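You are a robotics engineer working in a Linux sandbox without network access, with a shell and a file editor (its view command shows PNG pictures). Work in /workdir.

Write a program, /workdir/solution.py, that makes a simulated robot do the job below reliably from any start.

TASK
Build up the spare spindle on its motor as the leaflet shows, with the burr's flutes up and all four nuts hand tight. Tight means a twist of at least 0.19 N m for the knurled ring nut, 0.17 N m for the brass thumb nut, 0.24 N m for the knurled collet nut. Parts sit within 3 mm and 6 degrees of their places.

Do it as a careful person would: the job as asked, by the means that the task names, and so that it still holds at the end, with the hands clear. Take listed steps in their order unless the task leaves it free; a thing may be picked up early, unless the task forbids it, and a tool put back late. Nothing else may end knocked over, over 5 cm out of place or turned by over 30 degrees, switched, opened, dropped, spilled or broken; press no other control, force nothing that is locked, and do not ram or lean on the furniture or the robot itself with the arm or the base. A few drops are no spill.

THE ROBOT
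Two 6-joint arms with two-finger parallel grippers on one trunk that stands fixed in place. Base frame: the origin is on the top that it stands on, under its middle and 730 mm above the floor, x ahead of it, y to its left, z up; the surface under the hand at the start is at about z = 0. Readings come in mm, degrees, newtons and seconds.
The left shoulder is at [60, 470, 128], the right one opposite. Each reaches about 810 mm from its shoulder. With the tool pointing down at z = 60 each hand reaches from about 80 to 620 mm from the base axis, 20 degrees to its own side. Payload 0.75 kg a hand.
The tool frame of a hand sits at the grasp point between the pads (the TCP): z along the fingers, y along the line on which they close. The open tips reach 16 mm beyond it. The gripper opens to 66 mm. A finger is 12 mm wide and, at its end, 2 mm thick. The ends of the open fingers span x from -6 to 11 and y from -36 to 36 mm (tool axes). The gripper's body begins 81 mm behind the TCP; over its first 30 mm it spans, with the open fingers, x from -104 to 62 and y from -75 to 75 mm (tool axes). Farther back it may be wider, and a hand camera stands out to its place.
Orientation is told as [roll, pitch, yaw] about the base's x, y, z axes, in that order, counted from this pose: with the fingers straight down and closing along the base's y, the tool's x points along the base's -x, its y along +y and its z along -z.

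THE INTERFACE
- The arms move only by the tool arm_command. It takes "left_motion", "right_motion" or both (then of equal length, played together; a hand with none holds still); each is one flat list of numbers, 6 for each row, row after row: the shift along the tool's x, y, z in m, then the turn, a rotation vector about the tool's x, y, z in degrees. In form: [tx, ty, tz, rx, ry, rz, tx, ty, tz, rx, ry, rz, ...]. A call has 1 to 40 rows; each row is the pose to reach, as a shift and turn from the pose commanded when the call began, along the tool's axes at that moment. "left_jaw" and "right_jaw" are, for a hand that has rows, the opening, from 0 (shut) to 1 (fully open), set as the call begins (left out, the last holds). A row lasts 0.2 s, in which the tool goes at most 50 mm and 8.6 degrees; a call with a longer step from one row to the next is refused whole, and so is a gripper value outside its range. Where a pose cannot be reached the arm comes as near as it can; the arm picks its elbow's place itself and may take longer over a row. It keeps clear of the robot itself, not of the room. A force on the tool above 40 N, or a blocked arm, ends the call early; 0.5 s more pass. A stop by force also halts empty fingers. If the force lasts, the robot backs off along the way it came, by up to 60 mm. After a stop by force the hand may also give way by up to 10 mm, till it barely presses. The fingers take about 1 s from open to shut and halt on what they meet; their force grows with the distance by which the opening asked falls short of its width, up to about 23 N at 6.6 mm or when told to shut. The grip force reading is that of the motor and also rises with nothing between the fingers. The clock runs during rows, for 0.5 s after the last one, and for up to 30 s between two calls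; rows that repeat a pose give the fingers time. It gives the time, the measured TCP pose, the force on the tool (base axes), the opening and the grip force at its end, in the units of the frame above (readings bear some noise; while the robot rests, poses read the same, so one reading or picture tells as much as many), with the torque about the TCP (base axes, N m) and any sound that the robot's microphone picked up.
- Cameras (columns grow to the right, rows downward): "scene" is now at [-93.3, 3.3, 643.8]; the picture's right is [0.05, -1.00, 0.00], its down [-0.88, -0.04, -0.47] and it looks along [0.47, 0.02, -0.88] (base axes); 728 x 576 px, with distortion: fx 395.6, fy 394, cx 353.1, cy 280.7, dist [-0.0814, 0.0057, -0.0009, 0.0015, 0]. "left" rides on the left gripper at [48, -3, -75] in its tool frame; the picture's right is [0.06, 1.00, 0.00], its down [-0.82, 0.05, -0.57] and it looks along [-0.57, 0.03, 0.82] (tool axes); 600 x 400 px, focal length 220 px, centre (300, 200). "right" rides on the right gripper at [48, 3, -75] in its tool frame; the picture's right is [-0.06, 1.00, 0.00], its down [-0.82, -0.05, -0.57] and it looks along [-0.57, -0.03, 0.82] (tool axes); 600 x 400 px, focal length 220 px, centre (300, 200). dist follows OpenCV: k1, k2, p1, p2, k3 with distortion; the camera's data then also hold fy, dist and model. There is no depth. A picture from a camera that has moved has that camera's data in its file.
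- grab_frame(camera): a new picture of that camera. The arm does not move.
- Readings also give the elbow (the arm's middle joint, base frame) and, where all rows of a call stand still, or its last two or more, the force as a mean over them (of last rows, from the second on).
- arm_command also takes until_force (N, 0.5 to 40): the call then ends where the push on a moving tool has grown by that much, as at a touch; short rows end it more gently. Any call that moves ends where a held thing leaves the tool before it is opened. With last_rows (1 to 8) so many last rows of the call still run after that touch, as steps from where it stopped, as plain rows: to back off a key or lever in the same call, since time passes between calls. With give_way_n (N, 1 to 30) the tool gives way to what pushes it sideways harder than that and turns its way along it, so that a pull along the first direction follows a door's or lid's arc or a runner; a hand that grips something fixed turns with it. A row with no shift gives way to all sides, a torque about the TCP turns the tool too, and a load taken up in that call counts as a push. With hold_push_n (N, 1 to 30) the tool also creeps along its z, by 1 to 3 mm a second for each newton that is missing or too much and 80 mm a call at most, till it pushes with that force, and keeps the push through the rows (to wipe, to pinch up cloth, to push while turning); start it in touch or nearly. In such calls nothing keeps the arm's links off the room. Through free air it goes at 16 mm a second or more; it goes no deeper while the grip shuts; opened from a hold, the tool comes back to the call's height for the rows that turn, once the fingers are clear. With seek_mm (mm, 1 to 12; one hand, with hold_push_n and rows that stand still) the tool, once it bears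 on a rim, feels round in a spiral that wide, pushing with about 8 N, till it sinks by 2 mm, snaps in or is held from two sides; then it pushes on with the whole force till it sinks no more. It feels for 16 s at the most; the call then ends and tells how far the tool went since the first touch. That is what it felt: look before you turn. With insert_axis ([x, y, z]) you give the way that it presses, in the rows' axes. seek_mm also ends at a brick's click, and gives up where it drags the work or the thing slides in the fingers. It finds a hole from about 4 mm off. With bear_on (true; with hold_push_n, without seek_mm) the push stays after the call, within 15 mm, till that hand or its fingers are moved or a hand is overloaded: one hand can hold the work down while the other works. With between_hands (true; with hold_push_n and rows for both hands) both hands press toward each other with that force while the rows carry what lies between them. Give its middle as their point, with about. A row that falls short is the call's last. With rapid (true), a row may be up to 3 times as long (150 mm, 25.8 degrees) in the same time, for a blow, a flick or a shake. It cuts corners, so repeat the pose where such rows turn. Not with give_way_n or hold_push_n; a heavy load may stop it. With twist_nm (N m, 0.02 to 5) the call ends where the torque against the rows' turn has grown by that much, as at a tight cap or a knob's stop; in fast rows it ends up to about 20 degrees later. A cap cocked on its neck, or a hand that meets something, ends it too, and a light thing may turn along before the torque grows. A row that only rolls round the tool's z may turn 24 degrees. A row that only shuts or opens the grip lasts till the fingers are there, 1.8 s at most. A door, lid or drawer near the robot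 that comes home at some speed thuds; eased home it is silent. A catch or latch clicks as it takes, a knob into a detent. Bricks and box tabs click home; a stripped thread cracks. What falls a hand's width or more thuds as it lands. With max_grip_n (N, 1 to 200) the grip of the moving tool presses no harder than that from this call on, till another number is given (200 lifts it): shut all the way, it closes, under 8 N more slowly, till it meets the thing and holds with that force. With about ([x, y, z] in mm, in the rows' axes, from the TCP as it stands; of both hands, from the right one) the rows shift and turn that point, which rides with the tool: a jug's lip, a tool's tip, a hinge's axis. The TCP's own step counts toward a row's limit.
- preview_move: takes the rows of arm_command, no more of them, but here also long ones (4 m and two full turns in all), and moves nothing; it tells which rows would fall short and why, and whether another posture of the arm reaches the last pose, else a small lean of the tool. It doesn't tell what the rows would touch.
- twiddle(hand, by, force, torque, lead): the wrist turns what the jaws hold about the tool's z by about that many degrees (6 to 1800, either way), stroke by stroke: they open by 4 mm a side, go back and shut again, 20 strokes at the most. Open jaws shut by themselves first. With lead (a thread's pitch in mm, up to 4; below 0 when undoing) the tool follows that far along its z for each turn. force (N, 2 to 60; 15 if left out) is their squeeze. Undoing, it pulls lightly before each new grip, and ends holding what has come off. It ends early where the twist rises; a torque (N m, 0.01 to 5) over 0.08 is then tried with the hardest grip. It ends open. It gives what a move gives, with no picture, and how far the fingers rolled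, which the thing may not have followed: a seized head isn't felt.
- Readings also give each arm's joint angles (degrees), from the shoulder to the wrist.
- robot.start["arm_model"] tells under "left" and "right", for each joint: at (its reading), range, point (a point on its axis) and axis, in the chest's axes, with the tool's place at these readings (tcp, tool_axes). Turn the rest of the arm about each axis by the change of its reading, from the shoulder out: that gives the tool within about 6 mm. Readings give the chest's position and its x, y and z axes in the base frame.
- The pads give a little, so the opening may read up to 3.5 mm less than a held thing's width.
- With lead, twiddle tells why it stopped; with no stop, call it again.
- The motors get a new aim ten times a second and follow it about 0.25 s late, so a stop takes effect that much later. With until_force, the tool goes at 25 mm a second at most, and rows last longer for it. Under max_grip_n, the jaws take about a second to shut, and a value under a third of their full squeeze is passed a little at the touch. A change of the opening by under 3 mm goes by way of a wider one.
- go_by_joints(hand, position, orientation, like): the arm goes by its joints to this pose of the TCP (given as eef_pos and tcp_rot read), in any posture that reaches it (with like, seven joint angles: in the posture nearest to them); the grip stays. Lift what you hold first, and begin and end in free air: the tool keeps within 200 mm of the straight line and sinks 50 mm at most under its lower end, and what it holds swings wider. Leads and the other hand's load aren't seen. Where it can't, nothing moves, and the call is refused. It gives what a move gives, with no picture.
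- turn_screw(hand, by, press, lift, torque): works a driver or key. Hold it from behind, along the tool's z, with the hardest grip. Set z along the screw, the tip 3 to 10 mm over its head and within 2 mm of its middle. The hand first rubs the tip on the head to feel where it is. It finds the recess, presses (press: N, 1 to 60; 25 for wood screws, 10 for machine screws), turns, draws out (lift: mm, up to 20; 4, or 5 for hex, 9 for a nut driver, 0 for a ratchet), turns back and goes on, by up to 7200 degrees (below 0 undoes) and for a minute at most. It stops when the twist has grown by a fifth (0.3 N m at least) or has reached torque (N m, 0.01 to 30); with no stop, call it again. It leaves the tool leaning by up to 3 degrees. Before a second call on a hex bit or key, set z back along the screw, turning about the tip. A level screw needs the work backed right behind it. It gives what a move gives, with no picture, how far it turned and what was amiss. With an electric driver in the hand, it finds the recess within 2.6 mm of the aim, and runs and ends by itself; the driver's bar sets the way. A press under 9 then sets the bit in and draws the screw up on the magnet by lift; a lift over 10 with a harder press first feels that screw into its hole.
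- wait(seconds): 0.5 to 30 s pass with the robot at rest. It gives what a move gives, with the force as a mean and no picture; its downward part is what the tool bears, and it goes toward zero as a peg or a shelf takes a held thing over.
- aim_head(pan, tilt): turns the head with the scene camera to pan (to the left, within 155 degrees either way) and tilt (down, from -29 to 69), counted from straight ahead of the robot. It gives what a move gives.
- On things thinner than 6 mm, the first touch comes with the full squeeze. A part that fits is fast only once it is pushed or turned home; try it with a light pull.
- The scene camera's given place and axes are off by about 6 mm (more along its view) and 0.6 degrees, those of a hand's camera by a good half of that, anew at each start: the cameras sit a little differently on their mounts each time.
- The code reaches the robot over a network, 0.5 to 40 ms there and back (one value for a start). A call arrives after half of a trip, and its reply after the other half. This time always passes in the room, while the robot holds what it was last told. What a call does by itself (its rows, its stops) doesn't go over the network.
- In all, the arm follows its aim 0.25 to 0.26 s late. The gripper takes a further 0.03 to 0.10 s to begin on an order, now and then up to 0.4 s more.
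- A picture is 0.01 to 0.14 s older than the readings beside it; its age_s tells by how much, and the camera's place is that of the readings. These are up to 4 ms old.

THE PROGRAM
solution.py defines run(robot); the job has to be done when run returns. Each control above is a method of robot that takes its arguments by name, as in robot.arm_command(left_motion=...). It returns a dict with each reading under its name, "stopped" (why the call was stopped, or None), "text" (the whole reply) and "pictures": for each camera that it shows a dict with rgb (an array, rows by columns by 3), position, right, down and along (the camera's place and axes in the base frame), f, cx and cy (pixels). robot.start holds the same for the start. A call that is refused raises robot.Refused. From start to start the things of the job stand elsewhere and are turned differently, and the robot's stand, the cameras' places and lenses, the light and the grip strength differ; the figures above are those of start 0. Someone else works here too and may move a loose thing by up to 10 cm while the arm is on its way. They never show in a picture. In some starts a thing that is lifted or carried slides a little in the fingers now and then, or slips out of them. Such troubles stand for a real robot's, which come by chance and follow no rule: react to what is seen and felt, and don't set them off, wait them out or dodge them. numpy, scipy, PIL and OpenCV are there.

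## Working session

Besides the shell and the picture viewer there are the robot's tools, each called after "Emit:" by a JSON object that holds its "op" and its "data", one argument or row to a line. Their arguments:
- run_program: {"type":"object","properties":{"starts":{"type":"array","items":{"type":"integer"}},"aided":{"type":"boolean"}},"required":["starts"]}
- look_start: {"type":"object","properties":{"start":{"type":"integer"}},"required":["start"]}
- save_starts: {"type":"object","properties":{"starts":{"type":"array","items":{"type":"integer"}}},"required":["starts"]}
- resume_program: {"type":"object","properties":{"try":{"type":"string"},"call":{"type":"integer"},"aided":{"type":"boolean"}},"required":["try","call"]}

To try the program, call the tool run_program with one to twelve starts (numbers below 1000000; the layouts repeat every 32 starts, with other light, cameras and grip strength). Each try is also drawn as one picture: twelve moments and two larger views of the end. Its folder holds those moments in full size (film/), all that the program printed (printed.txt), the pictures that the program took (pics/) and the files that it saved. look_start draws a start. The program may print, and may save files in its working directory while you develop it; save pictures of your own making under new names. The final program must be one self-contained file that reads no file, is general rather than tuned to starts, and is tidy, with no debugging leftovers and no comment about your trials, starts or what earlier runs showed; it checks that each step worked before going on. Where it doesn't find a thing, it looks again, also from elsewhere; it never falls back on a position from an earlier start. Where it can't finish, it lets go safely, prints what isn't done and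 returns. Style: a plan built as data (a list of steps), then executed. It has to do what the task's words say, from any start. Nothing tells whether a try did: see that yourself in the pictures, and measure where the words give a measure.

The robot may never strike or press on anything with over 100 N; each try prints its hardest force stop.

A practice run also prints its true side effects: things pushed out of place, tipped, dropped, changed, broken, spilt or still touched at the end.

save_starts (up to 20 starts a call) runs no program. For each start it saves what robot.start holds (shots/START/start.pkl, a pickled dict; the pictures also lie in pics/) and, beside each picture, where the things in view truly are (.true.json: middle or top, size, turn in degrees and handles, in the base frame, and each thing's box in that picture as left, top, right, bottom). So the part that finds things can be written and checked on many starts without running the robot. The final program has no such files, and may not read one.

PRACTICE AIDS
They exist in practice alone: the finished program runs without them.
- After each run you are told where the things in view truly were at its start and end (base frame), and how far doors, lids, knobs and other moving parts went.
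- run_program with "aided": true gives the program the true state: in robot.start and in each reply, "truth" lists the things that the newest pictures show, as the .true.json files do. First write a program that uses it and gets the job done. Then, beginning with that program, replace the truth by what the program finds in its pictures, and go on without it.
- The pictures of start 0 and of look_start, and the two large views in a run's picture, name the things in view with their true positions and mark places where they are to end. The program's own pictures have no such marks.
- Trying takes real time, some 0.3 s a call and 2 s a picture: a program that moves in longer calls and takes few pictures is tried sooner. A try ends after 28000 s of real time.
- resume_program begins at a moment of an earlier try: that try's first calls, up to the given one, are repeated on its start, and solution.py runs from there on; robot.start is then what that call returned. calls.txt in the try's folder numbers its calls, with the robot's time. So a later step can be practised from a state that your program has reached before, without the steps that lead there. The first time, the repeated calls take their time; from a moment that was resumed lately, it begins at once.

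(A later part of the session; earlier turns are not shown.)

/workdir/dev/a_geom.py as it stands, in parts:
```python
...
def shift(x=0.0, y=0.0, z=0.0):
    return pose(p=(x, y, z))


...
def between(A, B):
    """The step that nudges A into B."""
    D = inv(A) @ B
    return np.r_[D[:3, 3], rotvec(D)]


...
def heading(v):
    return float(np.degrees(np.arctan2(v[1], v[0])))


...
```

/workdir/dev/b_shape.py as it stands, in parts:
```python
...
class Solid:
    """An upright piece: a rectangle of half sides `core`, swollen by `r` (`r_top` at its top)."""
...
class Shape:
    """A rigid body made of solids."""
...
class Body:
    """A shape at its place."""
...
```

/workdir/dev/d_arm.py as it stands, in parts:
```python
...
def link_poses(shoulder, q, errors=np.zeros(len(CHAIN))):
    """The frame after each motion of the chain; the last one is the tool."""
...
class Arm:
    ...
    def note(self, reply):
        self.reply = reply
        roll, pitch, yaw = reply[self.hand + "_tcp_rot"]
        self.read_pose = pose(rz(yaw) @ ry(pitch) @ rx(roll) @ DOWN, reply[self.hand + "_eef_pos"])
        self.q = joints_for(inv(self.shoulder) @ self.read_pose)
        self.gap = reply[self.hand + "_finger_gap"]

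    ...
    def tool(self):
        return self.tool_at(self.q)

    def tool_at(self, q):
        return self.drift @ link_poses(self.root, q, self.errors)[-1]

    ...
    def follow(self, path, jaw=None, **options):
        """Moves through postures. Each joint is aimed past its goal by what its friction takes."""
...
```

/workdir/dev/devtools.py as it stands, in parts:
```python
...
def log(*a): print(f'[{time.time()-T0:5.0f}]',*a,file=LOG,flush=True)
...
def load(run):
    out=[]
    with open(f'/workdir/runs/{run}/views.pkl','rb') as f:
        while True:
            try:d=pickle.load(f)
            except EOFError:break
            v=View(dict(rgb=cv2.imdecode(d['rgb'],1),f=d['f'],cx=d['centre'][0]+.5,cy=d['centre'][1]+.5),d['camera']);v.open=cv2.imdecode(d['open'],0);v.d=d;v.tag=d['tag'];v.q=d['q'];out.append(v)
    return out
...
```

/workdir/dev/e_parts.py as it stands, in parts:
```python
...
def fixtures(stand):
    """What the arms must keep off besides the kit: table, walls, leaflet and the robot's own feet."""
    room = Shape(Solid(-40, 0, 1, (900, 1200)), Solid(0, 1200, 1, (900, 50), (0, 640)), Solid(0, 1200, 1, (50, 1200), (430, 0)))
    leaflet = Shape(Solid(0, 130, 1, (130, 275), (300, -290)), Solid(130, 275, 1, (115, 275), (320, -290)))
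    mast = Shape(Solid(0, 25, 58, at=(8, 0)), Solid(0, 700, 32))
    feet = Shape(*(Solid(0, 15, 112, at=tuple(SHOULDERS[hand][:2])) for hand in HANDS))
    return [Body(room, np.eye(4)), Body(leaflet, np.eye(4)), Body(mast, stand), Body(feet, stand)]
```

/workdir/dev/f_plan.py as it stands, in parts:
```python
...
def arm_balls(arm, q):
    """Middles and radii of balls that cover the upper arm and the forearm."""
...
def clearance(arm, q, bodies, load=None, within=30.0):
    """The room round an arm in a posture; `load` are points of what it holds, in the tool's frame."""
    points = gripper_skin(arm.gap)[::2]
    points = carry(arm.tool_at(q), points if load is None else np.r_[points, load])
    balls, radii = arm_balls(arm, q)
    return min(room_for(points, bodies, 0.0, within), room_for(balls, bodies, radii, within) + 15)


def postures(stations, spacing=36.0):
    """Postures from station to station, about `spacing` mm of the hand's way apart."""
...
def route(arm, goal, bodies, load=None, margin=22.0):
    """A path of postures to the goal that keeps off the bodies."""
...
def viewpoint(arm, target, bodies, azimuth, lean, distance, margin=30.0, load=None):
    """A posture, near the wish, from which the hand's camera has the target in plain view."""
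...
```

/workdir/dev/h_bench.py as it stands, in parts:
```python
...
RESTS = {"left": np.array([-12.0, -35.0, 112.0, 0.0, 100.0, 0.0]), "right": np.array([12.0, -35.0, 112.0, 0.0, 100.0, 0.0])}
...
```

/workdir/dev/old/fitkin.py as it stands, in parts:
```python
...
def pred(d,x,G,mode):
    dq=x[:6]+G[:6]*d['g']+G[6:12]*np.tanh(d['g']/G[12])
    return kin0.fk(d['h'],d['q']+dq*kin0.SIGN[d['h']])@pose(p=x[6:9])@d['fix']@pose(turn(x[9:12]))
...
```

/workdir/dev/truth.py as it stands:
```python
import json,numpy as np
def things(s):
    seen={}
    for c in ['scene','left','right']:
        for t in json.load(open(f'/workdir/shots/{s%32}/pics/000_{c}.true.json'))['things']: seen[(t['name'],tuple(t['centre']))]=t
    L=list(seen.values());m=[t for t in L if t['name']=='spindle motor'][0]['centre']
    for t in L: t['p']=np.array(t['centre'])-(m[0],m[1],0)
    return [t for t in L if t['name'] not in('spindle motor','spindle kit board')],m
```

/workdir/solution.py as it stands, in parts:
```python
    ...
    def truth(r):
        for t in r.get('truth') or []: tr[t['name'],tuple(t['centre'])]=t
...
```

Emit:
{"op": "run_program", "data": {
  "starts": [41,36,32,34],
  "aided": true
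}}

```text
start 41: the program ran to its end; ended at 209 s after 123 calls; force stops 0; side effects: none; picture: runs/008_start41/film.png
truly, at the start (base frame, mm): steel dowel middle [140.0, -178.0, 15.0], turned -112.0 degrees; steel dowel middle [201.0, -150.0, 27.0], turned 58.0 degrees; end shield middle [459.0, 52.0, 20.0], turned 34.0 degrees; ball bearing middle [65.0, 224.0, 6.0], turned 168.0 degrees; ball bearing middle [499.0, 179.0, 6.0], turned -18.0 degrees; brass spacer middle [376.0, 245.0, 20.0], turned 5.0 degrees; nose housing middle [308.0, 413.0, 38.0], turned -89.0 degrees; dust ring middle [261.0, -192.0, 17.0], turned -34.0 degrees; spring collet middle [345.0, -334.0, 8.0], turned -26.0 degrees; gold trimming burr middle [385.0, -260.0, 43.0], turned -90.0 degrees; knurled ring nut middle [193.0, -218.0, 18.0], turned -116.0 degrees; brass thumb nut middle [352.0, 149.0, 20.0], turned 82.0 degrees; brass thumb nut middle [160.0, 130.0, 11.0], turned -88.0 degrees; knurled collet nut middle [269.0, -336.0, 15.0], turned -180.0 degrees; spindle motor middle [290.0, 30.0, 114.0], turned -90.0 degrees; spindle kit board middle [305.0, 30.0, 12.0], turned -90.0 degrees
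truly, at the end (base frame, mm): steel dowel middle [140.0, -178.0, 15.0], turned -112.0 degrees; steel dowel middle [201.0, -150.0, 27.0], turned 58.0 degrees; end shield middle [459.0, 52.0, 20.0], turned 34.0 degrees; ball bearing middle [65.0, 224.0, 6.0], turned 168.0 degrees; ball bearing middle [499.0, 179.0, 6.0], turned -18.0 degrees; brass spacer middle [376.0, 245.0, 20.0], turned 5.0 degrees; nose housing middle [308.0, 413.0, 38.0], turned -89.0 degrees; dust ring middle [261.0, -192.0, 17.0], turned -34.0 degrees; spring collet middle [345.0, -334.0, 8.0], turned -26.0 degrees; gold trimming burr middle [385.0, -260.0, 43.0], turned -90.0 degrees; knurled ring nut middle [193.0, -218.0, 18.0], turned -116.0 degrees; brass thumb nut middle [352.0, 149.0, 20.0], turned 82.0 degrees; brass thumb nut middle [160.0, 130.0, 11.0], turned -88.0 degrees; knurled collet nut middle [269.0, -336.0, 15.0], turned -180.0 degrees; spindle motor middle [290.0, 30.0, 114.0], turned -90.0 degrees; spindle kit board middle [305.0, 30.0, 12.0], turned -90.0 degrees

start 36: the program ran to its end; ended at 203 s after 119 calls; force stops 0; side effects: none; picture: runs/008_start36/film.png
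truly, at the start (base frame, mm): steel dowel middle [426.0, -49.0, 27.0], turned 51.0 degrees; steel dowel middle [357.0, -206.0, 27.0], turned 19.0 degrees; end shield middle [481.0, 171.0, 18.0], turned 136.0 degrees; ball bearing middle [431.0, 53.0, 18.0], turned -174.0 degrees; ball bearing middle [220.0, 402.0, 6.0], turned -146.0 degrees; brass spacer middle [252.0, 277.0, 20.0], turned -55.0 degrees; nose housing middle [478.0, 397.0, 29.0], turned -51.0 degrees; dust ring middle [380.0, -320.0, 13.0], turned 37.0 degrees; spring collet middle [268.0, -65.0, 26.0], turned 76.0 degrees; gold trimming burr middle [385.0, -260.0, 43.0], turned -90.0 degrees; knurled ring nut middle [236.0, 188.0, 18.0], turned -36.0 degrees; brass thumb nut middle [326.0, -166.0, 20.0], turned 20.0 degrees; brass thumb nut middle [314.0, -305.0, 20.0], turned 9.0 degrees; knurled collet nut middle [148.0, -218.0, 12.0], turned -144.0 degrees; spindle motor middle [290.0, 30.0, 114.0], turned -90.0 degrees; spindle kit board middle [305.0, 30.0, 12.0], turned -90.0 degrees
truly, at the end (base frame, mm): steel dowel middle [426.0, -49.0, 27.0], turned 51.0 degrees; steel dowel middle [357.0, -206.0, 27.0], turned 19.0 degrees; end shield middle [481.0, 171.0, 18.0], turned 136.0 degrees; ball bearing middle [431.0, 53.0, 18.0], turned -174.0 degrees; ball bearing middle [220.0, 402.0, 6.0], turned -146.0 degrees; brass spacer middle [252.0, 277.0, 20.0], turned -55.0 degrees; nose housing middle [478.0, 397.0, 29.0], turned -51.0 degrees; dust ring middle [380.0, -320.0, 13.0], turned 37.0 degrees; spring collet middle [198.0, -102.0, 20.0], turned 112.0 degrees; gold trimming burr middle [385.0, -260.0, 43.0], turned -90.0 degrees; knurled ring nut middle [236.0, 188.0, 18.0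], turned -36.0 degrees; brass thumb nut middle [326.0, -166.0, 20.0], turned 20.0 degrees; brass thumb nut middle [314.0, -305.0, 20.0], turned 9.0 degrees; knurled collet nut middle [148.0, -218.0, 12.0], turned -144.0 degrees; spindle motor middle [290.0, 30.0, 114.0], turned -90.0 degrees; spindle kit board middle [305.0, 30.0, 12.0], turned -90.0 degrees

start 32: the program ran to its end; ended at 208 s after 124 calls; force stops 0; side effects: none; picture: runs/008_start32/film.png
truly, at the start (base frame, mm): steel dowel middle [431.0, 133.0, 15.0], turned -173.0 degrees; steel dowel middle [237.0, -265.0, 27.0], turned 54.0 degrees; end shield middle [315.0, 195.0, 23.0], turned -90.0 degrees; ball bearing middle [369.0, 316.0, 18.0], turned 41.0 degrees; ball bearing middle [275.0, 453.0, 6.0], turned -129.0 degrees; brass spacer middle [421.0, 240.0, 8.0], turned 28.0 degrees; nose housing middle [188.0, 225.0, 50.0], turned 150.0 degrees; dust ring middle [342.0, 41.0, 17.0], turned 95.0 degrees; spring collet middle [280.0, -180.0, 26.0], turned -89.0 degrees; gold trimming burr middle [335.0, -260.0, 43.0], turned -90.0 degrees; knurled ring nut middle [182.0, -289.0, 18.0], turned 91.0 degrees; brass thumb nut middle [255.0, -350.0, 8.0], turned 137.0 degrees; brass thumb nut middle [179.0, -66.0, 20.0], turned -8.0 degrees; knurled collet nut middle [370.0, -34.0, 24.0], turned -29.0 degrees; spindle motor middle [240.0, 30.0, 114.0], turned -90.0 degrees; spindle kit board middle [255.0, 30.0, 12.0], turned -90.0 degrees
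truly, at the end (base frame, mm): steel dowel middle [431.0, 133.0, 15.0], turned -173.0 degrees; steel dowel middle [237.0, -265.0, 27.0], turned 54.0 degrees; end shield middle [315.0, 195.0, 23.0], turned -90.0 degrees; ball bearing middle [369.0, 316.0, 18.0], turned 41.0 degrees; ball bearing middle [275.0, 453.0, 6.0], turned -129.0 degrees; nose housing middle [136.0, 181.0, 41.0], turned 139.0 degrees; dust ring middle [342.0, 41.0, 17.0], turned 95.0 degrees; spring collet middle [280.0, -180.0, 26.0], turned -89.0 degrees; gold trimming burr middle [335.0, -260.0, 43.0], turned -90.0 degrees; knurled ring nut middle [182.0, -289.0, 18.0], turned 91.0 degrees; brass thumb nut middle [255.0, -350.0, 8.0], turned 137.0 degrees; brass thumb nut middle [179.0, -66.0, 20.0], turned -8.0 degrees; knurled collet nut middle [370.0, -34.0, 24.0], turned -29.0 degrees; spindle motor middle [240.0, 30.0, 114.0], turned -90.0 degrees; spindle kit board middle [255.0, 30.0, 12.0], turned -90.0 degrees; spindle leaflet middle [526.0, -280.0, 133.0], turned -91.0 degrees

start 34: the program ran to its end; ended at 212 s after 127 calls; force stops 1, the hardest at 40 N; side effects: none; picture: runs/008_start34/film.png
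truly, at the start (base frame, mm): steel dowel middle [466.0, 10.0, 15.0], turned -178.0 degrees; steel dowel middle [461.0, 44.0, 15.0], turned -133.0 degrees; end shield middle [430.0, 177.0, 23.0], turned -75.0 degrees; ball bearing middle [232.0, 422.0, 6.0], turned -59.0 degrees; ball bearing middle [234.0, 285.0, 18.0], turned -180.0 degrees; brass spacer middle [447.0, 329.0, 15.0], turned -58.0 degrees; nose housing middle [131.0, 229.0, 38.0], turned -32.0 degrees; dust ring middle [198.0, -255.0, 17.0], turned 10.0 degrees; spring collet middle [416.0, -72.0, 26.0], turned 28.0 degrees; gold trimming burr middle [385.0, -260.0, 43.0], turned -90.0 degrees; knurled ring nut middle [352.0, -368.0, 6.0], turned 116.0 degrees; brass thumb nut middle [241.0, 179.0, 20.0], turned -82.0 degrees; brass thumb nut middle [140.0, -176.0, 8.0], turned -56.0 degrees; knurled collet nut middle [263.0, -303.0, 24.0], turned -51.0 degrees; spindle motor middle [290.0, 30.0, 114.0], turned -90.0 degrees; spindle kit board middle [305.0, 30.0, 12.0], turned -90.0 degrees
truly, at the end (base frame, mm): steel dowel middle [466.0, 10.0, 15.0], turned -178.0 degrees; steel dowel middle [461.0, 44.0, 15.0], turned -133.0 degrees; end shield middle [430.0, 177.0, 23.0], turned -75.0 degrees; ball bearing middle [232.0, 422.0, 6.0], turned -59.0 degrees; ball bearing middle [234.0, 285.0, 18.0], turned -180.0 degrees; brass spacer middle [454.0, 330.0, 8.0], turned -52.0 degrees; nose housing middle [131.0, 229.0, 38.0], turned -32.0 degrees; dust ring middle [198.0, -255.0, 17.0], turned 10.0 degrees; spring collet middle [416.0, -72.0, 26.0], turned 28.0 degrees; gold trimming burr middle [385.0, -260.0, 43.0], turned -90.0 degrees; knurled ring nut middle [352.0, -368.0, 6.0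], turned 116.0 degrees; brass thumb nut middle [241.0, 179.0, 20.0], turned -82.0 degrees; brass thumb nut middle [140.0, -176.0, 8.0], turned -56.0 degrees; knurled collet nut middle [263.0, -303.0, 24.0], turned -51.0 degrees; spindle motor middle [290.0, 30.0, 114.0], turned -90.0 degrees; spindle kit board middle [305.0, 30.0, 12.0], turned -90.0 degrees
```

```bash
cd /workdir; ls -l --time-style=full-iso runs/008_start*/log.txt | cut -c30-; cut -c1-150 runs/008_start41/log.txt | head -48; grep -A40 arrive runs/008_start41/log.txt | tail -18 | cut -c1-420; grep -h -i "trouble\|no view\|False" runs/008*/log.txt
```

```text
4 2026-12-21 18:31:54.798151409 +0000 runs/008_start32/log.txt
2 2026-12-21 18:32:01.083412652 +0000 runs/008_start34/log.txt
7 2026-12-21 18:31:51.893240246 +0000 runs/008_start36/log.txt
1 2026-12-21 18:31:53.142734292 +0000 runs/008_start41/log.txt
[    7] stand [-292.7   -31.72    0.  ]
[   19] left survey True 0.89 [ 5.78  0.7   1.32  0.49 -0.37  1.95] drift [-0.01 -0.    0.   -0.    0.   -0.  ] t 8.8 0.1
[   22] left survey True 0.91 [ 0.18 -1.19 -0.62  0.09  0.05 -0.12] drift [-0.01  0.01  0.12 -0.01  0.    0.02] t 10.6 0.1
[   26] left survey True 0.88 [-0.16 -0.41 -0.08 -0.04 -0.22 -0.07] drift [-0.28  0.13 -0.17  0.03  0.08  0.01] t 13.6 0.1
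[   29] left survey True 0.89 [-0.59  0.33 -1.16  0.02  0.05 -0.19] drift [-0.09 -0.11  0.55 -0.01 -0.04  0.09] t 15.3 0.0
[   33] left survey True 0.84 [ 0.29 -0.86  0.64 -0.1  -0.05  0.02] drift [ 0.02  0.23 -0.14  0.05  0.   -0.  ] t 17.1 0.1
[   33] left [ 6.52  1.87  0.57 -0.07 -0.46 -0.44 -0.13 -0.07  0.5   0.04  0.25 -0.01  0.27 -0.92  0.03  0.13  0.39 -0.09 -0.03 -0.4   1.44  0.13 -0.1
[   39] right survey True 0.86 [-11.46  -0.26  -1.44   1.57   5.12  -0.57] drift [ 0.05 -0.01  0.01 -0.   -0.01  0.  ] t 22.7 0.2
[   41] right survey True 0.87 [-0.71 -1.27  0.45  0.14  0.06  0.28] drift [ 0.1  -0.07  0.09 -0.02 -0.03 -0.03] t 24.5 0.0
[   45] right survey True 0.89 [-0.9   0.35  0.15 -0.07  0.15  0.04] drift [ 0.35  0.18 -0.16  0.03 -0.08 -0.02] t 27.2 0.1
[   48] right survey True 0.93 [ 0.63  0.33 -0.43 -0.02  0.   -0.01] drift [-0.22 -0.17  0.22 -0.    0.03  0.03] t 29.1 0.0
[   51] right survey True 0.8 [-0.75 -0.2   0.34 -0.05 -0.   -0.16] drift [ 0.06  0.04 -0.13  0.02 -0.04  0.06] t 31.0 0.1
[   51] right [ 8.53 -1.85  0.38 -0.13 -0.31 -1.35 -0.03 -0.08  0.11  0.01  0.42 -0.05  0.17 -0.   -0.01  0.03  3.84  1.94 -0.05  0.29 -3.89  0.09  0.
[   55] right steel dowel True 0.63 [ 0.02  0.59  0.59  0.06 -0.04 -0.07] drift [ 0.06 -0.09 -0.17 -0.02 -0.01  0.04] t 34.1 0.0
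[   61] right steel dowel True 0.83 [-0.   -0.25  0.11  0.37  0.07 -0.02] drift [ 0.09  0.17 -0.37 -0.04 -0.01  0.08] t 39.5 0.1
[   68] right dust ring True 0.89 [ 0.07 -0.13 -0.12  0.09  0.05  0.05] drift [-0.06 -0.    0.04 -0.06 -0.02 -0.05] t 45.3 0.1
[   74] right dust ring True 0.73 [ 0.19  0.08  0.21 -0.05 -0.03  0.11] drift [-0.14 -0.04 -0.16  0.02  0.03 -0.04] t 50.8 0.1
[   81] right spring collet False 0.78 [0. 0. 0. 0. 0. 0.] drift [0. 0. 0. 0. 0. 0.] t 56.9 0.0
[   85] right spring collet True 0.73 [-0.2   0.07 -0.12 -0.06 -0.    0.07] drift [ 0.11  0.02  0.14  0.04  0.   -0.06] t 60.9 0.1
[   91] right gold trimming burr True 0.87 [ 0.1   0.05 -0.49 -0.02 -0.03  0.08] drift [-0.1  -0.07  0.32  0.01  0.04 -0.05] t 66.3 0.0
[   97] right gold trimming burr True 0.79 [ 0.19 -0.09 -0.65 -0.09 -0.02  0.06] drift [-0.19  0.01  0.38  0.06  0.03 -0.02] t 71.3 0.0
[  102] right knurled ring nut True 0.73 [ 0.08 -0.23 -0.04 -0.02  0.06  0.04] drift [-0.01  0.2   0.03  0.02 -0.05 -0.03] t 76.3 0.1
[  108] right knurled ring nut True 0.8 [ 0.23  0.2  -0.01 -0.06  0.03 -0.03] drift [-0.14 -0.12 -0.02  0.05 -0.02  0.02] t 81.5 0.1
[  115] right knurled collet nut True 0.87 [ 0.13  0.   -0.09 -0.03  0.05 -0.04] drift [-0.04  0.03  0.07  0.03 -0.04  0.03] t 88.0 0.1
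[  120] right knurled collet nut True 0.74 [-0.64  0.01  0.39 -0.23 -0.01 -0.02] drift [ 0.36  0.06 -0.17  0.17  0.01  0.04] t 92.2 0.0
[  127] left end shield True 0.85 [-0.19 -0.25 -0.86 -0.08  0.04 -0.03] drift [ 0.14  0.09  0.14  0.04 -0.04 -0.  ] t 99.2 0.0
[  133] left end shield True 0.41 [ 0.05 -0.6  -0.16  0.03  0.18 -0.07] drift [-0.1   0.13  0.14  0.01 -0.03  0.03] t 104.1 0.1
[  141] left ball bearing False 1.0 [0. 0. 0. 0. 0. 0.] drift [0. 0. 0. 0. 0. 0.] t 111.2 0.0
[  149] left ball bearing True 0.8 [ 1.42 -0.04 -0.33 -0.17  0.1   0.29] drift [-0.36  0.32 -0.    0.04  0.   -0.1 ] t 118.5 0.1
[  157] left brass spacer True 0.87 [ 0.12  0.96 -0.07  0.   -0.01  0.15] drift [-0.05 -0.21  0.16  0.    0.   -0.08] t 125.0 0.1
[  163] left brass spacer True 0.79 [ 0.27  0.08 -0.22  0.08 -0.06  0.23] drift [ 0.12 -0.06 -0.16 -0.02  0.03 -0.11] t 130.4 0.0
[  170] left nose housing True 0.88 [-1.05  0.34  0.86  0.07 -0.02  0.07] drift [ 0.54 -0.13 -0.38 -0.04  0.   -0.04] t 135.6 0.0
[  179] left nose housing True 0.98 [ 0.51  0.46  0.8  -0.08 -0.16 -0.05] drift [-0.17 -0.23 -0.2  -0.02  0.05  0.03] t 143.4 0.0
[  186] left brass thumb nut True 0.85 [ 0.39  0.2   0.42 -0.01  0.    0.11] drift [-0.23 -0.08 -0.2   0.   -0.01 -0.09] t 150.1 0.1
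[  192] left brass thumb nut True 0.7 [-0.59  0.37 -0.07  0.04 -0.08 -0.01] drift [ 0.35 -0.08  0.06  0.01  0.07 -0.02] t 155.7 0.1
[  198] left brass thumb nut True 0.86 [ 0.72 -0.26 -0.3   0.03  0.01  0.09] drift [-0.37  0.16  0.23 -0.02  0.   -0.08] t 161.8 0.1
[  204] left brass thumb nut True 0.78 [ 0.28  0.14  0.13  0.05 -0.05  0.03] drift [-0.22 -0.02 -0.05 -0.01  0.05 -0.02] t 167.4 0.1
[  209] arrive [-2.99 -3.51 -1.39  1.02 -0.82  0.36] [ 0.01 -0.17 -0.18  0.13  0.03  0.01] [0.2  0.5  0.45 0.35 0.4  0.3 ]
[  210]  down 20 [-0.7   0.55 -1.35 -0.   -0.2   0.16] [-0.14  0.01 -0.06  0.23 -0.08 -0.34] [0.2  0.5  0.45 0.35 0.4  0.3 ]
[  210]  down 10 [ 0.33 -0.42  0.27  0.08 -0.21 -0.3 ] [-0.15  0.13 -0.3   0.35  0.21 -0.34] [0.2  0.5  0.45 0.28 0.4  0.3 ]
[  211]  down 4 [ 0.48  0.31  1.11 -0.19  0.31  0.46] [-0.15 -0.12 -0.27  0.09  0.19 -0.38] [0.2  0.5  0.45 0.14 0.4  0.28]
[  212]  down 0 [-0.06 -0.75 -0.27 -0.09 -0.2   0.18] [-0.01 -0.   -0.42  0.    0.19 -0.38] [0.27 0.44 0.45 0.18 0.4  0.28]
[  212]  down 0 [-0.45  0.37 -1.51  0.19  0.09 -0.31] [-0.23  0.05 -0.23  0.28 -0.15 -0.38] [0.27 0.47 0.35 0.18 0.22 0.28]
[  214]  step (1, 0, 0) [-1.73 -0.29 -0.33 -0.02 -0.4   0.09] [-0.18  0.07 -0.18  0.34  0.05 -0.38] [0.24 0.47 0.38 0.21 0.11 0.28]
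[  214]  step (1, 0, 0) [ 0.46  0.63  0.71 -0.22  0.11  0.37] [-0.15  0.07 -0.25 -0.01  0.13 -0.38] [0.25 0.47 0.38 0.21 0.15 0.28]
[  215]  step (1, 0, 0) [-0.37 -0.69 -0.6   0.22 -0.01 -0.21] [-0.16  0.1  -0.18  0.18 -0.06 -0.38] [0.25 0.45 0.34 0.11 0.15 0.28]
[  216]  step (0, -1, 0) [-0.59 -1.1   1.11  0.01 -0.01 -0.21] [ 0.02 -0.05 -0.18  0.14  0.09 -0.04] [0.15 0.37 0.34 0.09 0.07 0.1 ]
[  216]  step (0, -1, 0) [-0.98  0.94 -0.14  0.05  0.09 -0.11] [-0.1  -0.19 -0.18  0.2  -0.1  -0.12] [0.09 0.45 0.34 0.06 0.05 0.06]
[  240]  step (1, 0, 0) [ 0.41 -0.71  0.1   0.09  0.    0.37] [ 0.15 -0.83 -0.3  -0.07 -0.24 -0.04] [0.14 0.53 0.33 0.11 0.08 0.21]
[  241]  step (1, 0, 0) [ 0.13  0.8   0.48  0.01 -0.   -0.31] [ 0.02 -0.86 -0.34 -0.04 -0.24  0.06] [0.14 0.53 0.35 0.12 0.08 0.15]
[  242]  step (0, -1, 0) [-0.6  -0.21 -0.55 -0.23 -0.19 -0.02] [ 0.12 -0.79 -0.34 -0.32 -0.15  0.06] [0.09 0.53 0.35 0.12 0.13 0.15]
[  242]  step (0, -1, 0) [ 0.06 -1.39  0.1   0.36  0.09 -0.12] [ 0.13 -0.83 -0.34 -0.01 -0.28  0.04] [0.1  0.53 0.35 0.05 0.13 0.14]
[  243]  step (0, -1, 0) [-0.62 -0.14  0.18  0.11 -0.1   0.08] [ 0.1  -0.87 -0.3   0.08 -0.22  0.04] [0.1  0.55 0.37 0.1  0.1  0.14]
[  244]  step (-2, 1, 1) [0.72 0.63 0.54 0.01 0.   0.08] [ 0.03 -0.81 -0.51  0.13 -0.12 -0.1 ] [0.14 0.55 0.37 0.1  0.15 0.21]
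[  245]  step (-2, 1, 1) [-0.04  0.73 -0.39  0.   -0.2   0.08] [-0.1  -0.73 -0.59  0.13  0.06 -0.33] [0.14 0.59 0.41 0.1  0.15 0.21]
[  246]  step (-2, 1, 1) [-0.88  0.59 -0.48 -0.02  0.1  -0.02] [-0.17 -0.9  -0.23  0.11 -0.23 -0.37] [0.14 0.59 0.41 0.1  0.15 0.21]
[  246] reset [-0.98  0.53 -0.55 -0.02  0.1  -0.02] 0.700000000000017 time: 208.8
left_eef_pos: [349.5, 179.0, 169.3]
left_tcp_rot: [-0.9, -15.5, -47.8]
left_wrist_force: [-2.1, 2.1, -1.0]
left_wrist_torque: [-0.06, 0.0, -0.01]
left_finger_gap: 66.2
left_finger_force: 0.1
left_joint angles: [44.2, 1.0, 0.0, 101.6, 2.2, 62.1, -4.5]
left_elbow: [105.4, 425.1, 427.7]
rig
[  174] left brass spacer False 1.0 [0. 0. 0. 0. 0. 0.] drift [0. 0. 0. 0. 0. 0.] t 140.9 0.0
[  105] right knurled ring nut False 0.89 [0. 0. 0. 0. 0. 0.] drift [0. 0. 0. 0. 0. 0.] t 78.5 0.0
[  170] left ball bearing False 0.27 [0. 0. 0. 0. 0. 0.] drift [0. 0. 0. 0. 0. 0.] t 135.7 0.0
[  177] trouble stopped in row 23 (left hand): the force on the tool passed its limit at 40 N (the readings are from after the stop); the commanded pose is now the measured one
[  186] left brass spacer False 0.46 [0. 0. 0. 0. 0. 0.] drift [0. 0. 0. 0. 0. 0.] t 147.6 0.0
[  141] left end shield False 0.51 [0. 0. 0. 0. 0. 0.] drift [0. 0. 0. 0. 0. 0.] t 110.9 0.0
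[  181] left nose housing False 0.67 [0. 0. 0. 0. 0. 0.] drift [0. 0. 0. 0. 0. 0.] t 142.4 0.0
[  186] left nose housing False 0.72 [0. 0. 0. 0. 0. 0.] drift [0. 0. 0. 0. 0. 0.] t 147.1 0.0
[   81] right spring collet False 0.78 [0. 0. 0. 0. 0. 0.] drift [0. 0. 0. 0. 0. 0.] t 56.9 0.0
[  141] left ball bearing False 1.0 [0. 0. 0. 0. 0. 0.] drift [0. 0. 0. 0. 0. 0.] t 111.2 0.0
```

```bash
cd /workdir; ls runs/008_start34 runs/008_start34/film | head -30; grep -n -B3 -A3 "passed its limit" runs/008_start34/calls.txt | cut -c1-400; grep -B3 -A3 trouble runs/008_start34/log.txt | cut -c1-130; sed -n 20,24p runs/008_start34/calls.txt | cut -c1-500
```

```text
runs/008_start34:
calls.txt
film
film.png
left.pkl
log.txt
pics
printed.txt
right.pkl
solution.py
truth.pkl
views.pkl

runs/008_start34/film:
00_0s.png
01_8s.png
02_22s.png
03_41s.png
04_60s.png
05_84s.png
06_95s.png
07_116s.png
08_136s.png
09_170s.png
10_190s.png
11_212s.png
[  156] left end shield True 0.69 [-0.86 -0.07 -0.23  0.13  0.01  0.06] drift [ 0.51 -0.04  0.07 -0.03 -0.06 -0.04] t 123.6 0.0
[  161] left ball bearing True 0.78 [-0.2   0.27  0.62 -0.01 -0.1   0.05] drift [ 0.03  0.04 -0.23  0.03  0.05 -0.01] t 128.3 0.0
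[  170] left ball bearing False 0.27 [0. 0. 0. 0. 0. 0.] drift [0. 0. 0. 0. 0. 0.] t 135.7 0.0
[  177] trouble stopped in row 23 (left hand): the force on the tool passed its limit at 40 N (the readings are from after the sto
[  186] left brass spacer False 0.46 [0. 0. 0. 0. 0. 0.] drift [0. 0. 0. 0. 0. 0.] t 147.6 0.0
[  194] left nose housing True 0.89 [-0.02 -0.38 -0.04  0.03 -0.02  0.03] drift [-0.    0.25  0.04 -0.01  0.02 -0.02] t 153.5 0.0
[  200] left nose housing True 0.74 [-0.21 -0.06 -0.42 -0.02 -0.02 -0.  ] drift [-0.04 -0.06  0.15 -0.01  0.02  0.01] t 159.1 0.0
20 26.3 s grab_frame
21 29.0 s arm_command
22 29.1 s grab_frame
23 31.0 s arm_command
24 31.0 s grab_frame
```

View /workdir/runs/008_start34/film.png

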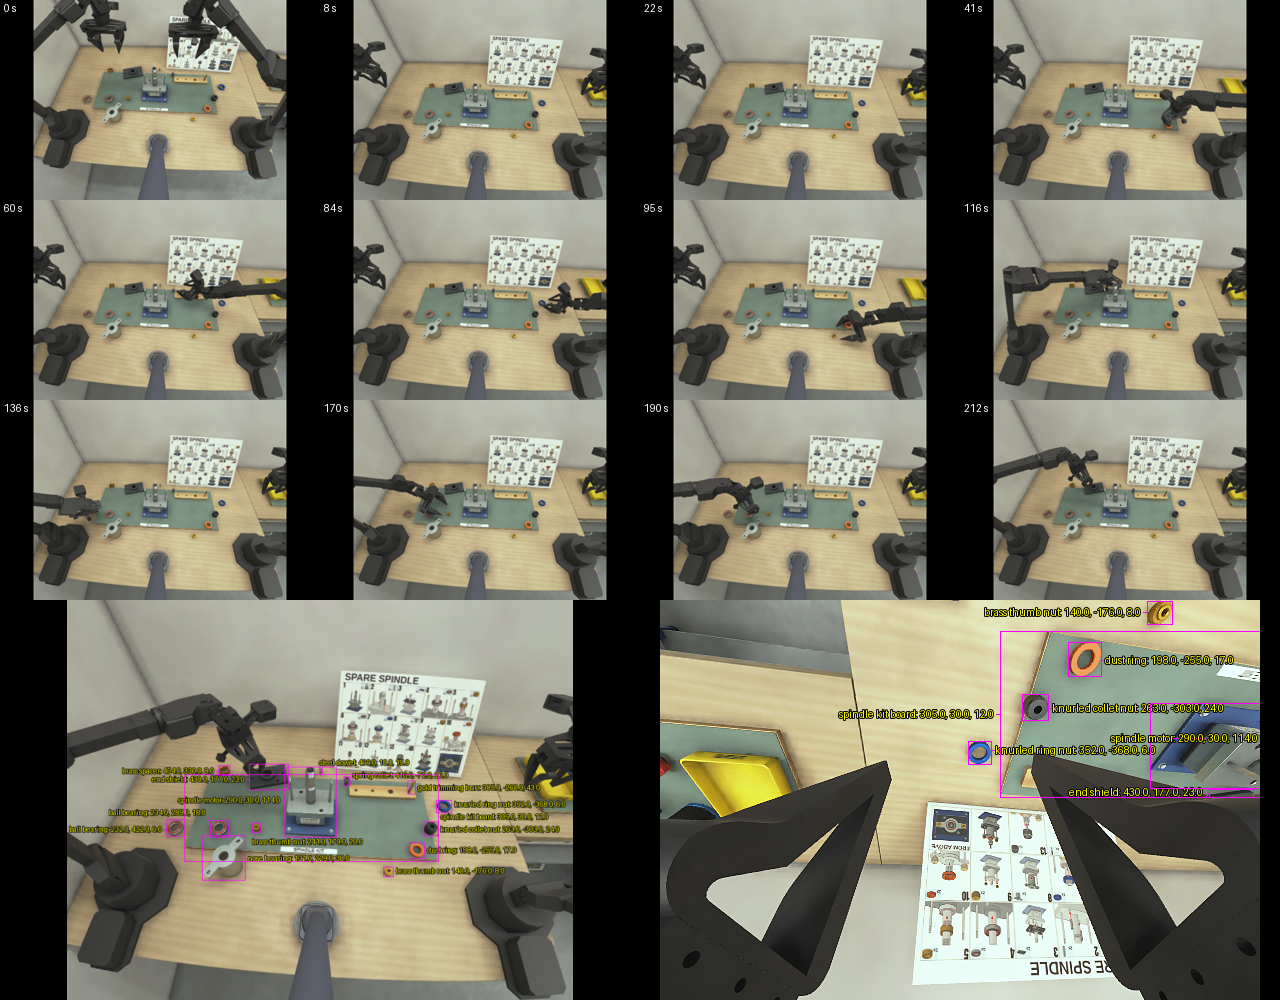

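```bash
cd /workdir; cat > /tmp/t5.py <<'E'
import sys;sys.path.insert(0,'/workdir/dev')
import os;os.chdir('/tmp')
from devtools import *
run='008_start34';V=load(run);tr,m,stand=pickle.load(open(f'/workdir/runs/{run}/truth.pkl','rb'))
class R: pass
r=R();r.start=pickle.load(open(f'/workdir/shots/34/start.pkl','rb'));a=Arm(r,'left',stand);a.errors,a.lens,_=pickle.load(open(f'/workdir/runs/{run}/left.pkl','rb'))
print(a.errors)
parts=[]
for t in tr.values():
    if any(t['name']==k.name for k in KINDS):
        rr=max(t['size'][:2])/2 if t['tilt']<20 else max(t['size'])/2
        parts.append(Body(Shape(Solid(*t['foot_top_z'],rr)),shift(*(np.array(t['centre'])-m)[:2])));parts[-1].t=t
B=[Body(RIG,np.eye(4))]+fixtures(stand)+parts
v=[v for v in V if v.tag=='ball bearing'][-1];a.q=v.q;print(v.q,a.tool[:3,3])
p=[p for p in parts if p.t['name']=='brass spacer'][0]
g=viewpoint(a,p.middle,[b for b in B if b is not p],heading(p.middle-a.root[:3,3])-25,0,125,12)
for q in route(a,g,B):
    T=a.tool_at(q);print(q.round(),T[:3,3].round(),round(clearance(a,q,B),1),arm_balls(a,q)[0][3].round())
E
python3 /tmp/t5.py
```

```text
[ 9.01 -2.31  0.37 -0.06 -0.22 -0.15  0.09 -0.35  0.26 -0.01 -1.11 -0.08 -0.08 -0.55 -0.25 -0.48 -0.6   0.26  0.01 -0.53  7.   -0.54  0.03 -0.08 -0.03 -0.07  0.24]
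[ -58.84  -13.46  148.64   33.     70.68 -117.09] [-73.2  377.86  62.85]
[ -57.  -12.  146.   31.   71. -110.] [-67. 368.  65.] 25.8 [-264.  491.  422.]
[ -55.  -11.  143.   30.   71. -103.] [-59. 359.  68.] 25.7 [-261.  484.  423.]
[-53.  -9. 140.  28.  71. -96.] [-51. 350.  71.] 27.9 [-258.  477.  425.]
[-51.  -8. 137.  26.  72. -89.] [-42. 342.  73.] 30.0 [-255.  470.  426.]
[-49.  -6. 134.  24.  72. -81.] [-33. 334.  76.] 30.0 [-251.  464.  426.]
[-47.  -5. 131.  23.  72. -74.] [-22. 327.  79.] 30.0 [-247.  458.  427.]
[-44.  -4. 128.  21.  72. -67.] [-11. 320.  82.] 30.0 [-243.  452.  428.]
[-42.  -2. 125.  19.  72. -60.] [  1. 313.  85.] 30.0 [-238.  447.  428.]
[-40.  -1. 122.  18.  73. -53.] [ 13. 308.  89.] 30.0 [-232.  442.  428.]
[-38.   1. 119.  16.  73. -46.] [ 27. 303.  92.] 30.0 [-227.  437.  428.]
[-36.   2. 116.  14.  73. -39.] [ 40. 299.  96.] 30.0 [-221.  433.  428.]
[-34.   3. 113.  13.  73. -32.] [ 55. 296.  99.] 30.0 [-214.  429.  428.]
[-32.   5. 110.  11.  74. -24.] [ 69. 293. 103.] 30.0 [-208.  426.  427.]
[-30.   6. 107.   9.  74. -17.] [ 84. 292. 107.] 30.0 [-201.  423.  427.]
[-28.   7. 104.   7.  74. -10.] [100. 292. 111.] 30.0 [-194.  421.  426.]
[-26.   9. 101.   6.  74.  -3.] [115. 292. 116.] 30.0 [-187.  419.  425.]
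[-24.  10.  98.   4.  74.   4.] [131. 294. 120.] 30.0 [-179.  417.  424.]
[-22.  12.  95.   2.  75.  11.] [147. 296. 125.] 30.0 [-172.  417.  422.]
[-20.  13.  92.   1.  75.  18.] [163. 300. 130.] 30.0 [-164.  416.  421.]
[-20.  15.  95.   1.  69.  18.] [165. 299.  95.] 30.0 [-153.  412.  418.]
[-20.  18.  99.   1.  63.  18.] [163. 300.  61.] 15.9 [-142.  408.  414.]
```

```bash
cd /workdir; cat >> dev/devtools.py <<'E'
class Rec:
    """Logs every call of the robot to calls.jsonl and keeps the newest truth."""
    def __init__(s,robot):
        s.robot=robot;s.start=robot.start;s.Refused=robot.Refused;s.f=open('calls.jsonl','a');s.truth={};s.n=0;s.take(robot.start)
    def take(s,r):
        T=r.get('truth') or []
        for t in T:
            for k in [k for k,u in s.truth.items() if u['name']==t['name'] and (norm(np.subtract(u['centre'],t['centre']))<4 or not any(w in t['name'] for w in('dowel','bearing','thumb')))]: del s.truth[k]
        for t in T: s.truth[t['name'],tuple(t['centre'])]=t
        if T: s.last=T
    def __getattr__(s,name):
        def call(**k):
            r=getattr(s.robot,name)(**k);s.n+=1;s.take(r)
            extra=[l for l in r.get('text','').split('\n') if not l.startswith(('left_','right_','time:','chest','head pan'))]
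            d={a:b for a,b in r.items() if a not in('text','pictures','truth')};d.update(call=name,n=s.n,args={a:(b if not a.endswith('motion') else np.round(b,5).tolist()) for a,b in k.items()},extra=extra)
            s.f.write(json.dumps(d,default=lambda x:np.asarray(x).tolist())+'\n');s.f.flush()
            if name not in('grab_frame','aim_head') and (r.get('stopped') or extra): log('  #',s.n,name,(' | '.join(extra) or r['stopped'])[:330])
            return r
        return call
E
cat > solution.py <<'E'
import sys;sys.path.insert(0,'/workdir/dev')
from devtools import *
def run(robot):
    robot=Rec(robot);stand=shift(-290,-30)
    A={h:Arm(robot,h,stand) for h in HANDS};B=[Body(RIG,np.eye(4))]+fixtures(stand);rng=np.random.default_rng(1);out=[]
    for h in HANDS:A[h].follow(route(A[h],RESTS[h],B,margin=50))
    def both(qs,tag):
        call={}
        for h in HANDS:
            a=A[h];Ts=[link_poses(a.shoulder,a.base+q)[-1] for q in qs];call[h+'_motion']=(np.array([between(a.aim,T) for T in Ts])*(1e-3,1e-3,1e-3,1,1,1)).ravel().tolist();a.aim=Ts[-1]
        r=robot.arm_command(**call)
        for h in HANDS:A[h].note(r)
        out.append((tag,r['time'],np.array(qs),[A[h].q-A[h].base for h in HANDS],[A[h].base for h in HANDS]))
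    for ql,qr in(((-30,14,66,0,100,10),(20,0,110,10,60,-20)),((-25,-5,115,15,55,-40),(25,20,70,0,90,30))):
        for h,q in zip(HANDS,(ql,qr)):
            a=A[h];a.base=np.array(q,float);a.follow(postures([a.q,a.base]))
        x=np.zeros(6)
        both([x-2],'go');both([x-1,x],'go')
        for i in range(3):both([x],'wait')
        for s in(-1,1):
            for i in range(12):x=x+s*.13;both([x],'ramp')
        for i in range(36):x=np.clip(x+rng.normal(size=6)*.5,-1.6,1.6);both([x],'rand')
        for i in range(6):
            x=rng.normal(size=6)*.5;both([x+s*np.array([.6,1,1,.8,.8,.8]) for s in(1,1,-.75,-.75,.5,.5,-.3,-.3,0)],'dither')
    pickle.dump(out,open('fric.pkl','wb'))
E
```

```text
(no output)
```

Emit:
{"op": "run_program", "data": {
  "starts": [34,40,42]
}}

```text
start 34: the program ran to its end; ended at 142 s after 148 calls; force stops 0; side effects: none; picture: runs/009_start34/film.png
truly, at the start (base frame, mm): steel dowel middle [466.0, 10.0, 15.0], turned -178.0 degrees; steel dowel middle [461.0, 44.0, 15.0], turned -133.0 degrees; end shield middle [430.0, 177.0, 23.0], turned -75.0 degrees; ball bearing middle [232.0, 422.0, 6.0], turned -59.0 degrees; ball bearing middle [234.0, 285.0, 18.0], turned -180.0 degrees; brass spacer middle [447.0, 329.0, 15.0], turned -58.0 degrees; nose housing middle [131.0, 229.0, 38.0], turned -32.0 degrees; dust ring middle [198.0, -255.0, 17.0], turned 10.0 degrees; spring collet middle [416.0, -72.0, 26.0], turned 28.0 degrees; gold trimming burr middle [385.0, -260.0, 43.0], turned -90.0 degrees; knurled ring nut middle [352.0, -368.0, 6.0], turned 116.0 degrees; brass thumb nut middle [241.0, 179.0, 20.0], turned -82.0 degrees; brass thumb nut middle [140.0, -176.0, 8.0], turned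 -56.0 degrees; knurled collet nut middle [263.0, -303.0, 24.0], turned -51.0 degrees; spindle motor middle [290.0, 30.0, 114.0], turned -90.0 degrees; spindle kit board middle [305.0, 30.0, 12.0], turned -90.0 degrees
truly, at the end (base frame, mm): steel dowel middle [466.0, 10.0, 15.0], turned -178.0 degrees; steel dowel middle [461.0, 44.0, 15.0], turned -133.0 degrees; end shield middle [430.0, 177.0, 23.0], turned -75.0 degrees; ball bearing middle [232.0, 422.0, 6.0], turned -59.0 degrees; ball bearing middle [234.0, 285.0, 18.0], turned -180.0 degrees; brass spacer middle [447.0, 329.0, 15.0], turned -58.0 degrees; nose housing middle [131.0, 229.0, 38.0], turned -32.0 degrees; dust ring middle [198.0, -255.0, 17.0], turned 10.0 degrees; spring collet middle [416.0, -72.0, 26.0], turned 28.0 degrees; gold trimming burr middle [385.0, -260.0, 43.0], turned -90.0 degrees; knurled ring nut middle [352.0, -368.0, 6.0], turned 116.0 degrees; brass thumb nut middle [241.0, 179.0, 20.0], turned -82.0 degrees; brass thumb nut middle [140.0, -176.0, 8.0], turned -56.0 degrees; knurled collet nut middle [263.0, -303.0, 24.0], turned -51.0 degrees; spindle leaflet middle [574.0, -246.0, 133.0], turned -92.0 degrees; spindle motor middle [290.0, 30.0, 114.0], turned -90.0 degrees

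start 40: the program ran to its end; ended at 137 s after 148 calls; force stops 0; side effects: none; picture: runs/009_start40/film.png
truly, at the start (base frame, mm): steel dowel middle [411.0, 91.0, 27.0], turned -40.0 degrees; steel dowel middle [190.0, 34.0, 27.0], turned -67.0 degrees; end shield middle [365.0, 195.0, 23.0], turned -90.0 degrees; ball bearing middle [88.0, 208.0, 6.0], turned 95.0 degrees; ball bearing middle [474.0, 346.0, 6.0], turned 135.0 degrees; brass spacer middle [245.0, 360.0, 20.0], turned -175.0 degrees; nose housing middle [224.0, 238.0, 50.0], turned -178.0 degrees; dust ring middle [193.0, 89.0, 17.0], turned 83.0 degrees; spring collet middle [327.0, -279.0, 26.0], turned 85.0 degrees; gold trimming burr middle [385.0, -260.0, 43.0], turned -90.0 degrees; knurled ring nut middle [460.0, 208.0, 6.0], turned 16.0 degrees; brass thumb nut middle [447.0, 53.0, 8.0], turned 146.0 degrees; brass thumb nut middle [429.0, -94.0, 20.0], turned -18.0 degrees; knurled collet nut middle [401.0, -342.0, 12.0], turned -120.0 degrees; spindle motor middle [290.0, 30.0, 114.0], turned -90.0 degrees; spindle kit board middle [305.0, 30.0, 12.0], turned -90.0 degrees
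truly, at the end (base frame, mm): steel dowel middle [411.0, 91.0, 27.0], turned -40.0 degrees; steel dowel middle [190.0, 34.0, 27.0], turned -67.0 degrees; end shield middle [365.0, 195.0, 23.0], turned -90.0 degrees; ball bearing middle [88.0, 208.0, 6.0], turned 95.0 degrees; ball bearing middle [474.0, 346.0, 6.0], turned 135.0 degrees; brass spacer middle [245.0, 360.0, 20.0], turned -175.0 degrees; nose housing middle [224.0, 238.0, 50.0], turned -178.0 degrees; dust ring middle [193.0, 89.0, 17.0], turned 83.0 degrees; spring collet middle [327.0, -279.0, 26.0], turned 85.0 degrees; gold trimming burr middle [385.0, -260.0, 43.0], turned -90.0 degrees; knurled ring nut middle [460.0, 208.0, 6.0], turned 16.0 degrees; brass thumb nut middle [447.0, 53.0, 8.0], turned 146.0 degrees; brass thumb nut middle [429.0, -94.0, 20.0], turned -18.0 degrees; knurled collet nut middle [401.0, -342.0, 12.0], turned -120.0 degrees; spindle leaflet middle [581.0, -269.0, 133.0], turned -90.0 degrees; spindle motor middle [290.0, 30.0, 114.0], turned -90.0 degrees

start 42: the program ran to its end; ended at 139 s after 148 calls; force stops 0; side effects: none; picture: runs/009_start42/film.png
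truly, at the start (base frame, mm): steel dowel middle [265.0, -171.0, 27.0], turned -109.0 degrees; steel dowel middle [212.0, -181.0, 27.0], turned -54.0 degrees; end shield middle [146.0, 168.0, 19.0], turned -4.0 degrees; ball bearing middle [396.0, 274.0, 18.0], turned 76.0 degrees; ball bearing middle [529.0, 199.0, 6.0], turned 50.0 degrees; brass spacer middle [350.0, 134.0, 20.0], turned -178.0 degrees; nose housing middle [255.0, 410.0, 38.0], turned -90.0 degrees; dust ring middle [32.0, -116.0, 5.0], turned 28.0 degrees; spring collet middle [440.0, -317.0, 14.0], turned -143.0 degrees; gold trimming burr middle [385.0, -260.0, 43.0], turned -90.0 degrees; knurled ring nut middle [283.0, 229.0, 18.0], turned 16.0 degrees; brass thumb nut middle [319.0, -96.0, 20.0], turned -127.0 degrees; brass thumb nut middle [317.0, -338.0, 8.0], turned 98.0 degrees; knurled collet nut middle [479.0, 0.0, 12.0], turned -171.0 degrees; spindle motor middle [290.0, 30.0, 114.0], turned -90.0 degrees; spindle kit board middle [305.0, 30.0, 12.0], turned -90.0 degrees
truly, at the end (base frame, mm): steel dowel middle [265.0, -171.0, 27.0], turned -109.0 degrees; steel dowel middle [212.0, -181.0, 27.0], turned -54.0 degrees; end shield middle [146.0, 168.0, 19.0], turned -4.0 degrees; ball bearing middle [396.0, 274.0, 18.0], turned 76.0 degrees; ball bearing middle [529.0, 199.0, 6.0], turned 50.0 degrees; brass spacer middle [350.0, 134.0, 20.0], turned -178.0 degrees; nose housing middle [255.0, 410.0, 38.0], turned -90.0 degrees; dust ring middle [32.0, -116.0, 5.0], turned 28.0 degrees; spring collet middle [440.0, -317.0, 14.0], turned -143.0 degrees; gold trimming burr middle [385.0, -260.0, 43.0], turned -90.0 degrees; knurled ring nut middle [283.0, 229.0, 18.0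], turned 16.0 degrees; brass thumb nut middle [319.0, -96.0, 20.0], turned -127.0 degrees; brass thumb nut middle [317.0, -338.0, 8.0], turned 98.0 degrees; knurled collet nut middle [479.0, 0.0, 12.0], turned -171.0 degrees; spindle leaflet middle [575.0, -253.0, 133.0], turned -90.0 degrees; spindle motor middle [290.0, 30.0, 114.0], turned -90.0 degrees
```

```bash
cd /workdir; cat > /tmp/t6.py <<'E'
import pickle,numpy as np,cv2
np.set_printoptions(suppress=True,linewidth=200,precision=2)
im=np.full((6*170,1500,3),255,np.uint8)
for c,(s,h,half) in enumerate(((34,0,0),(40,0,0),(42,1,1))):
    out=pickle.load(open(f'runs/009_start{s}/fric.pkl','rb'));n=len(out)//2;o=out[half*n:half*n+n]
    for j in range(6):
        P=lambda i,v:(int(c*500+5+i*6.9),int(j*170+85-v*38))
        for i,d in enumerate(o):
            if i:cv2.line(im,P(i-1,o[i-1][2][-1][j]),P(i,d[2][-1][j]),(200,0,0));cv2.line(im,P(i-1,o[i-1][3][h][j]),P(i,d[3][h][j]),(0,0,220))
            cv2.circle(im,P(i,d[3][h][j]),1,(0,0,220),-1)
        cv2.line(im,P(0,0),P(71,0),(180,180,180))
cv2.imwrite('/tmp/m.png',im)
E
python3 /tmp/t6.py
```

```text
(no output)
```

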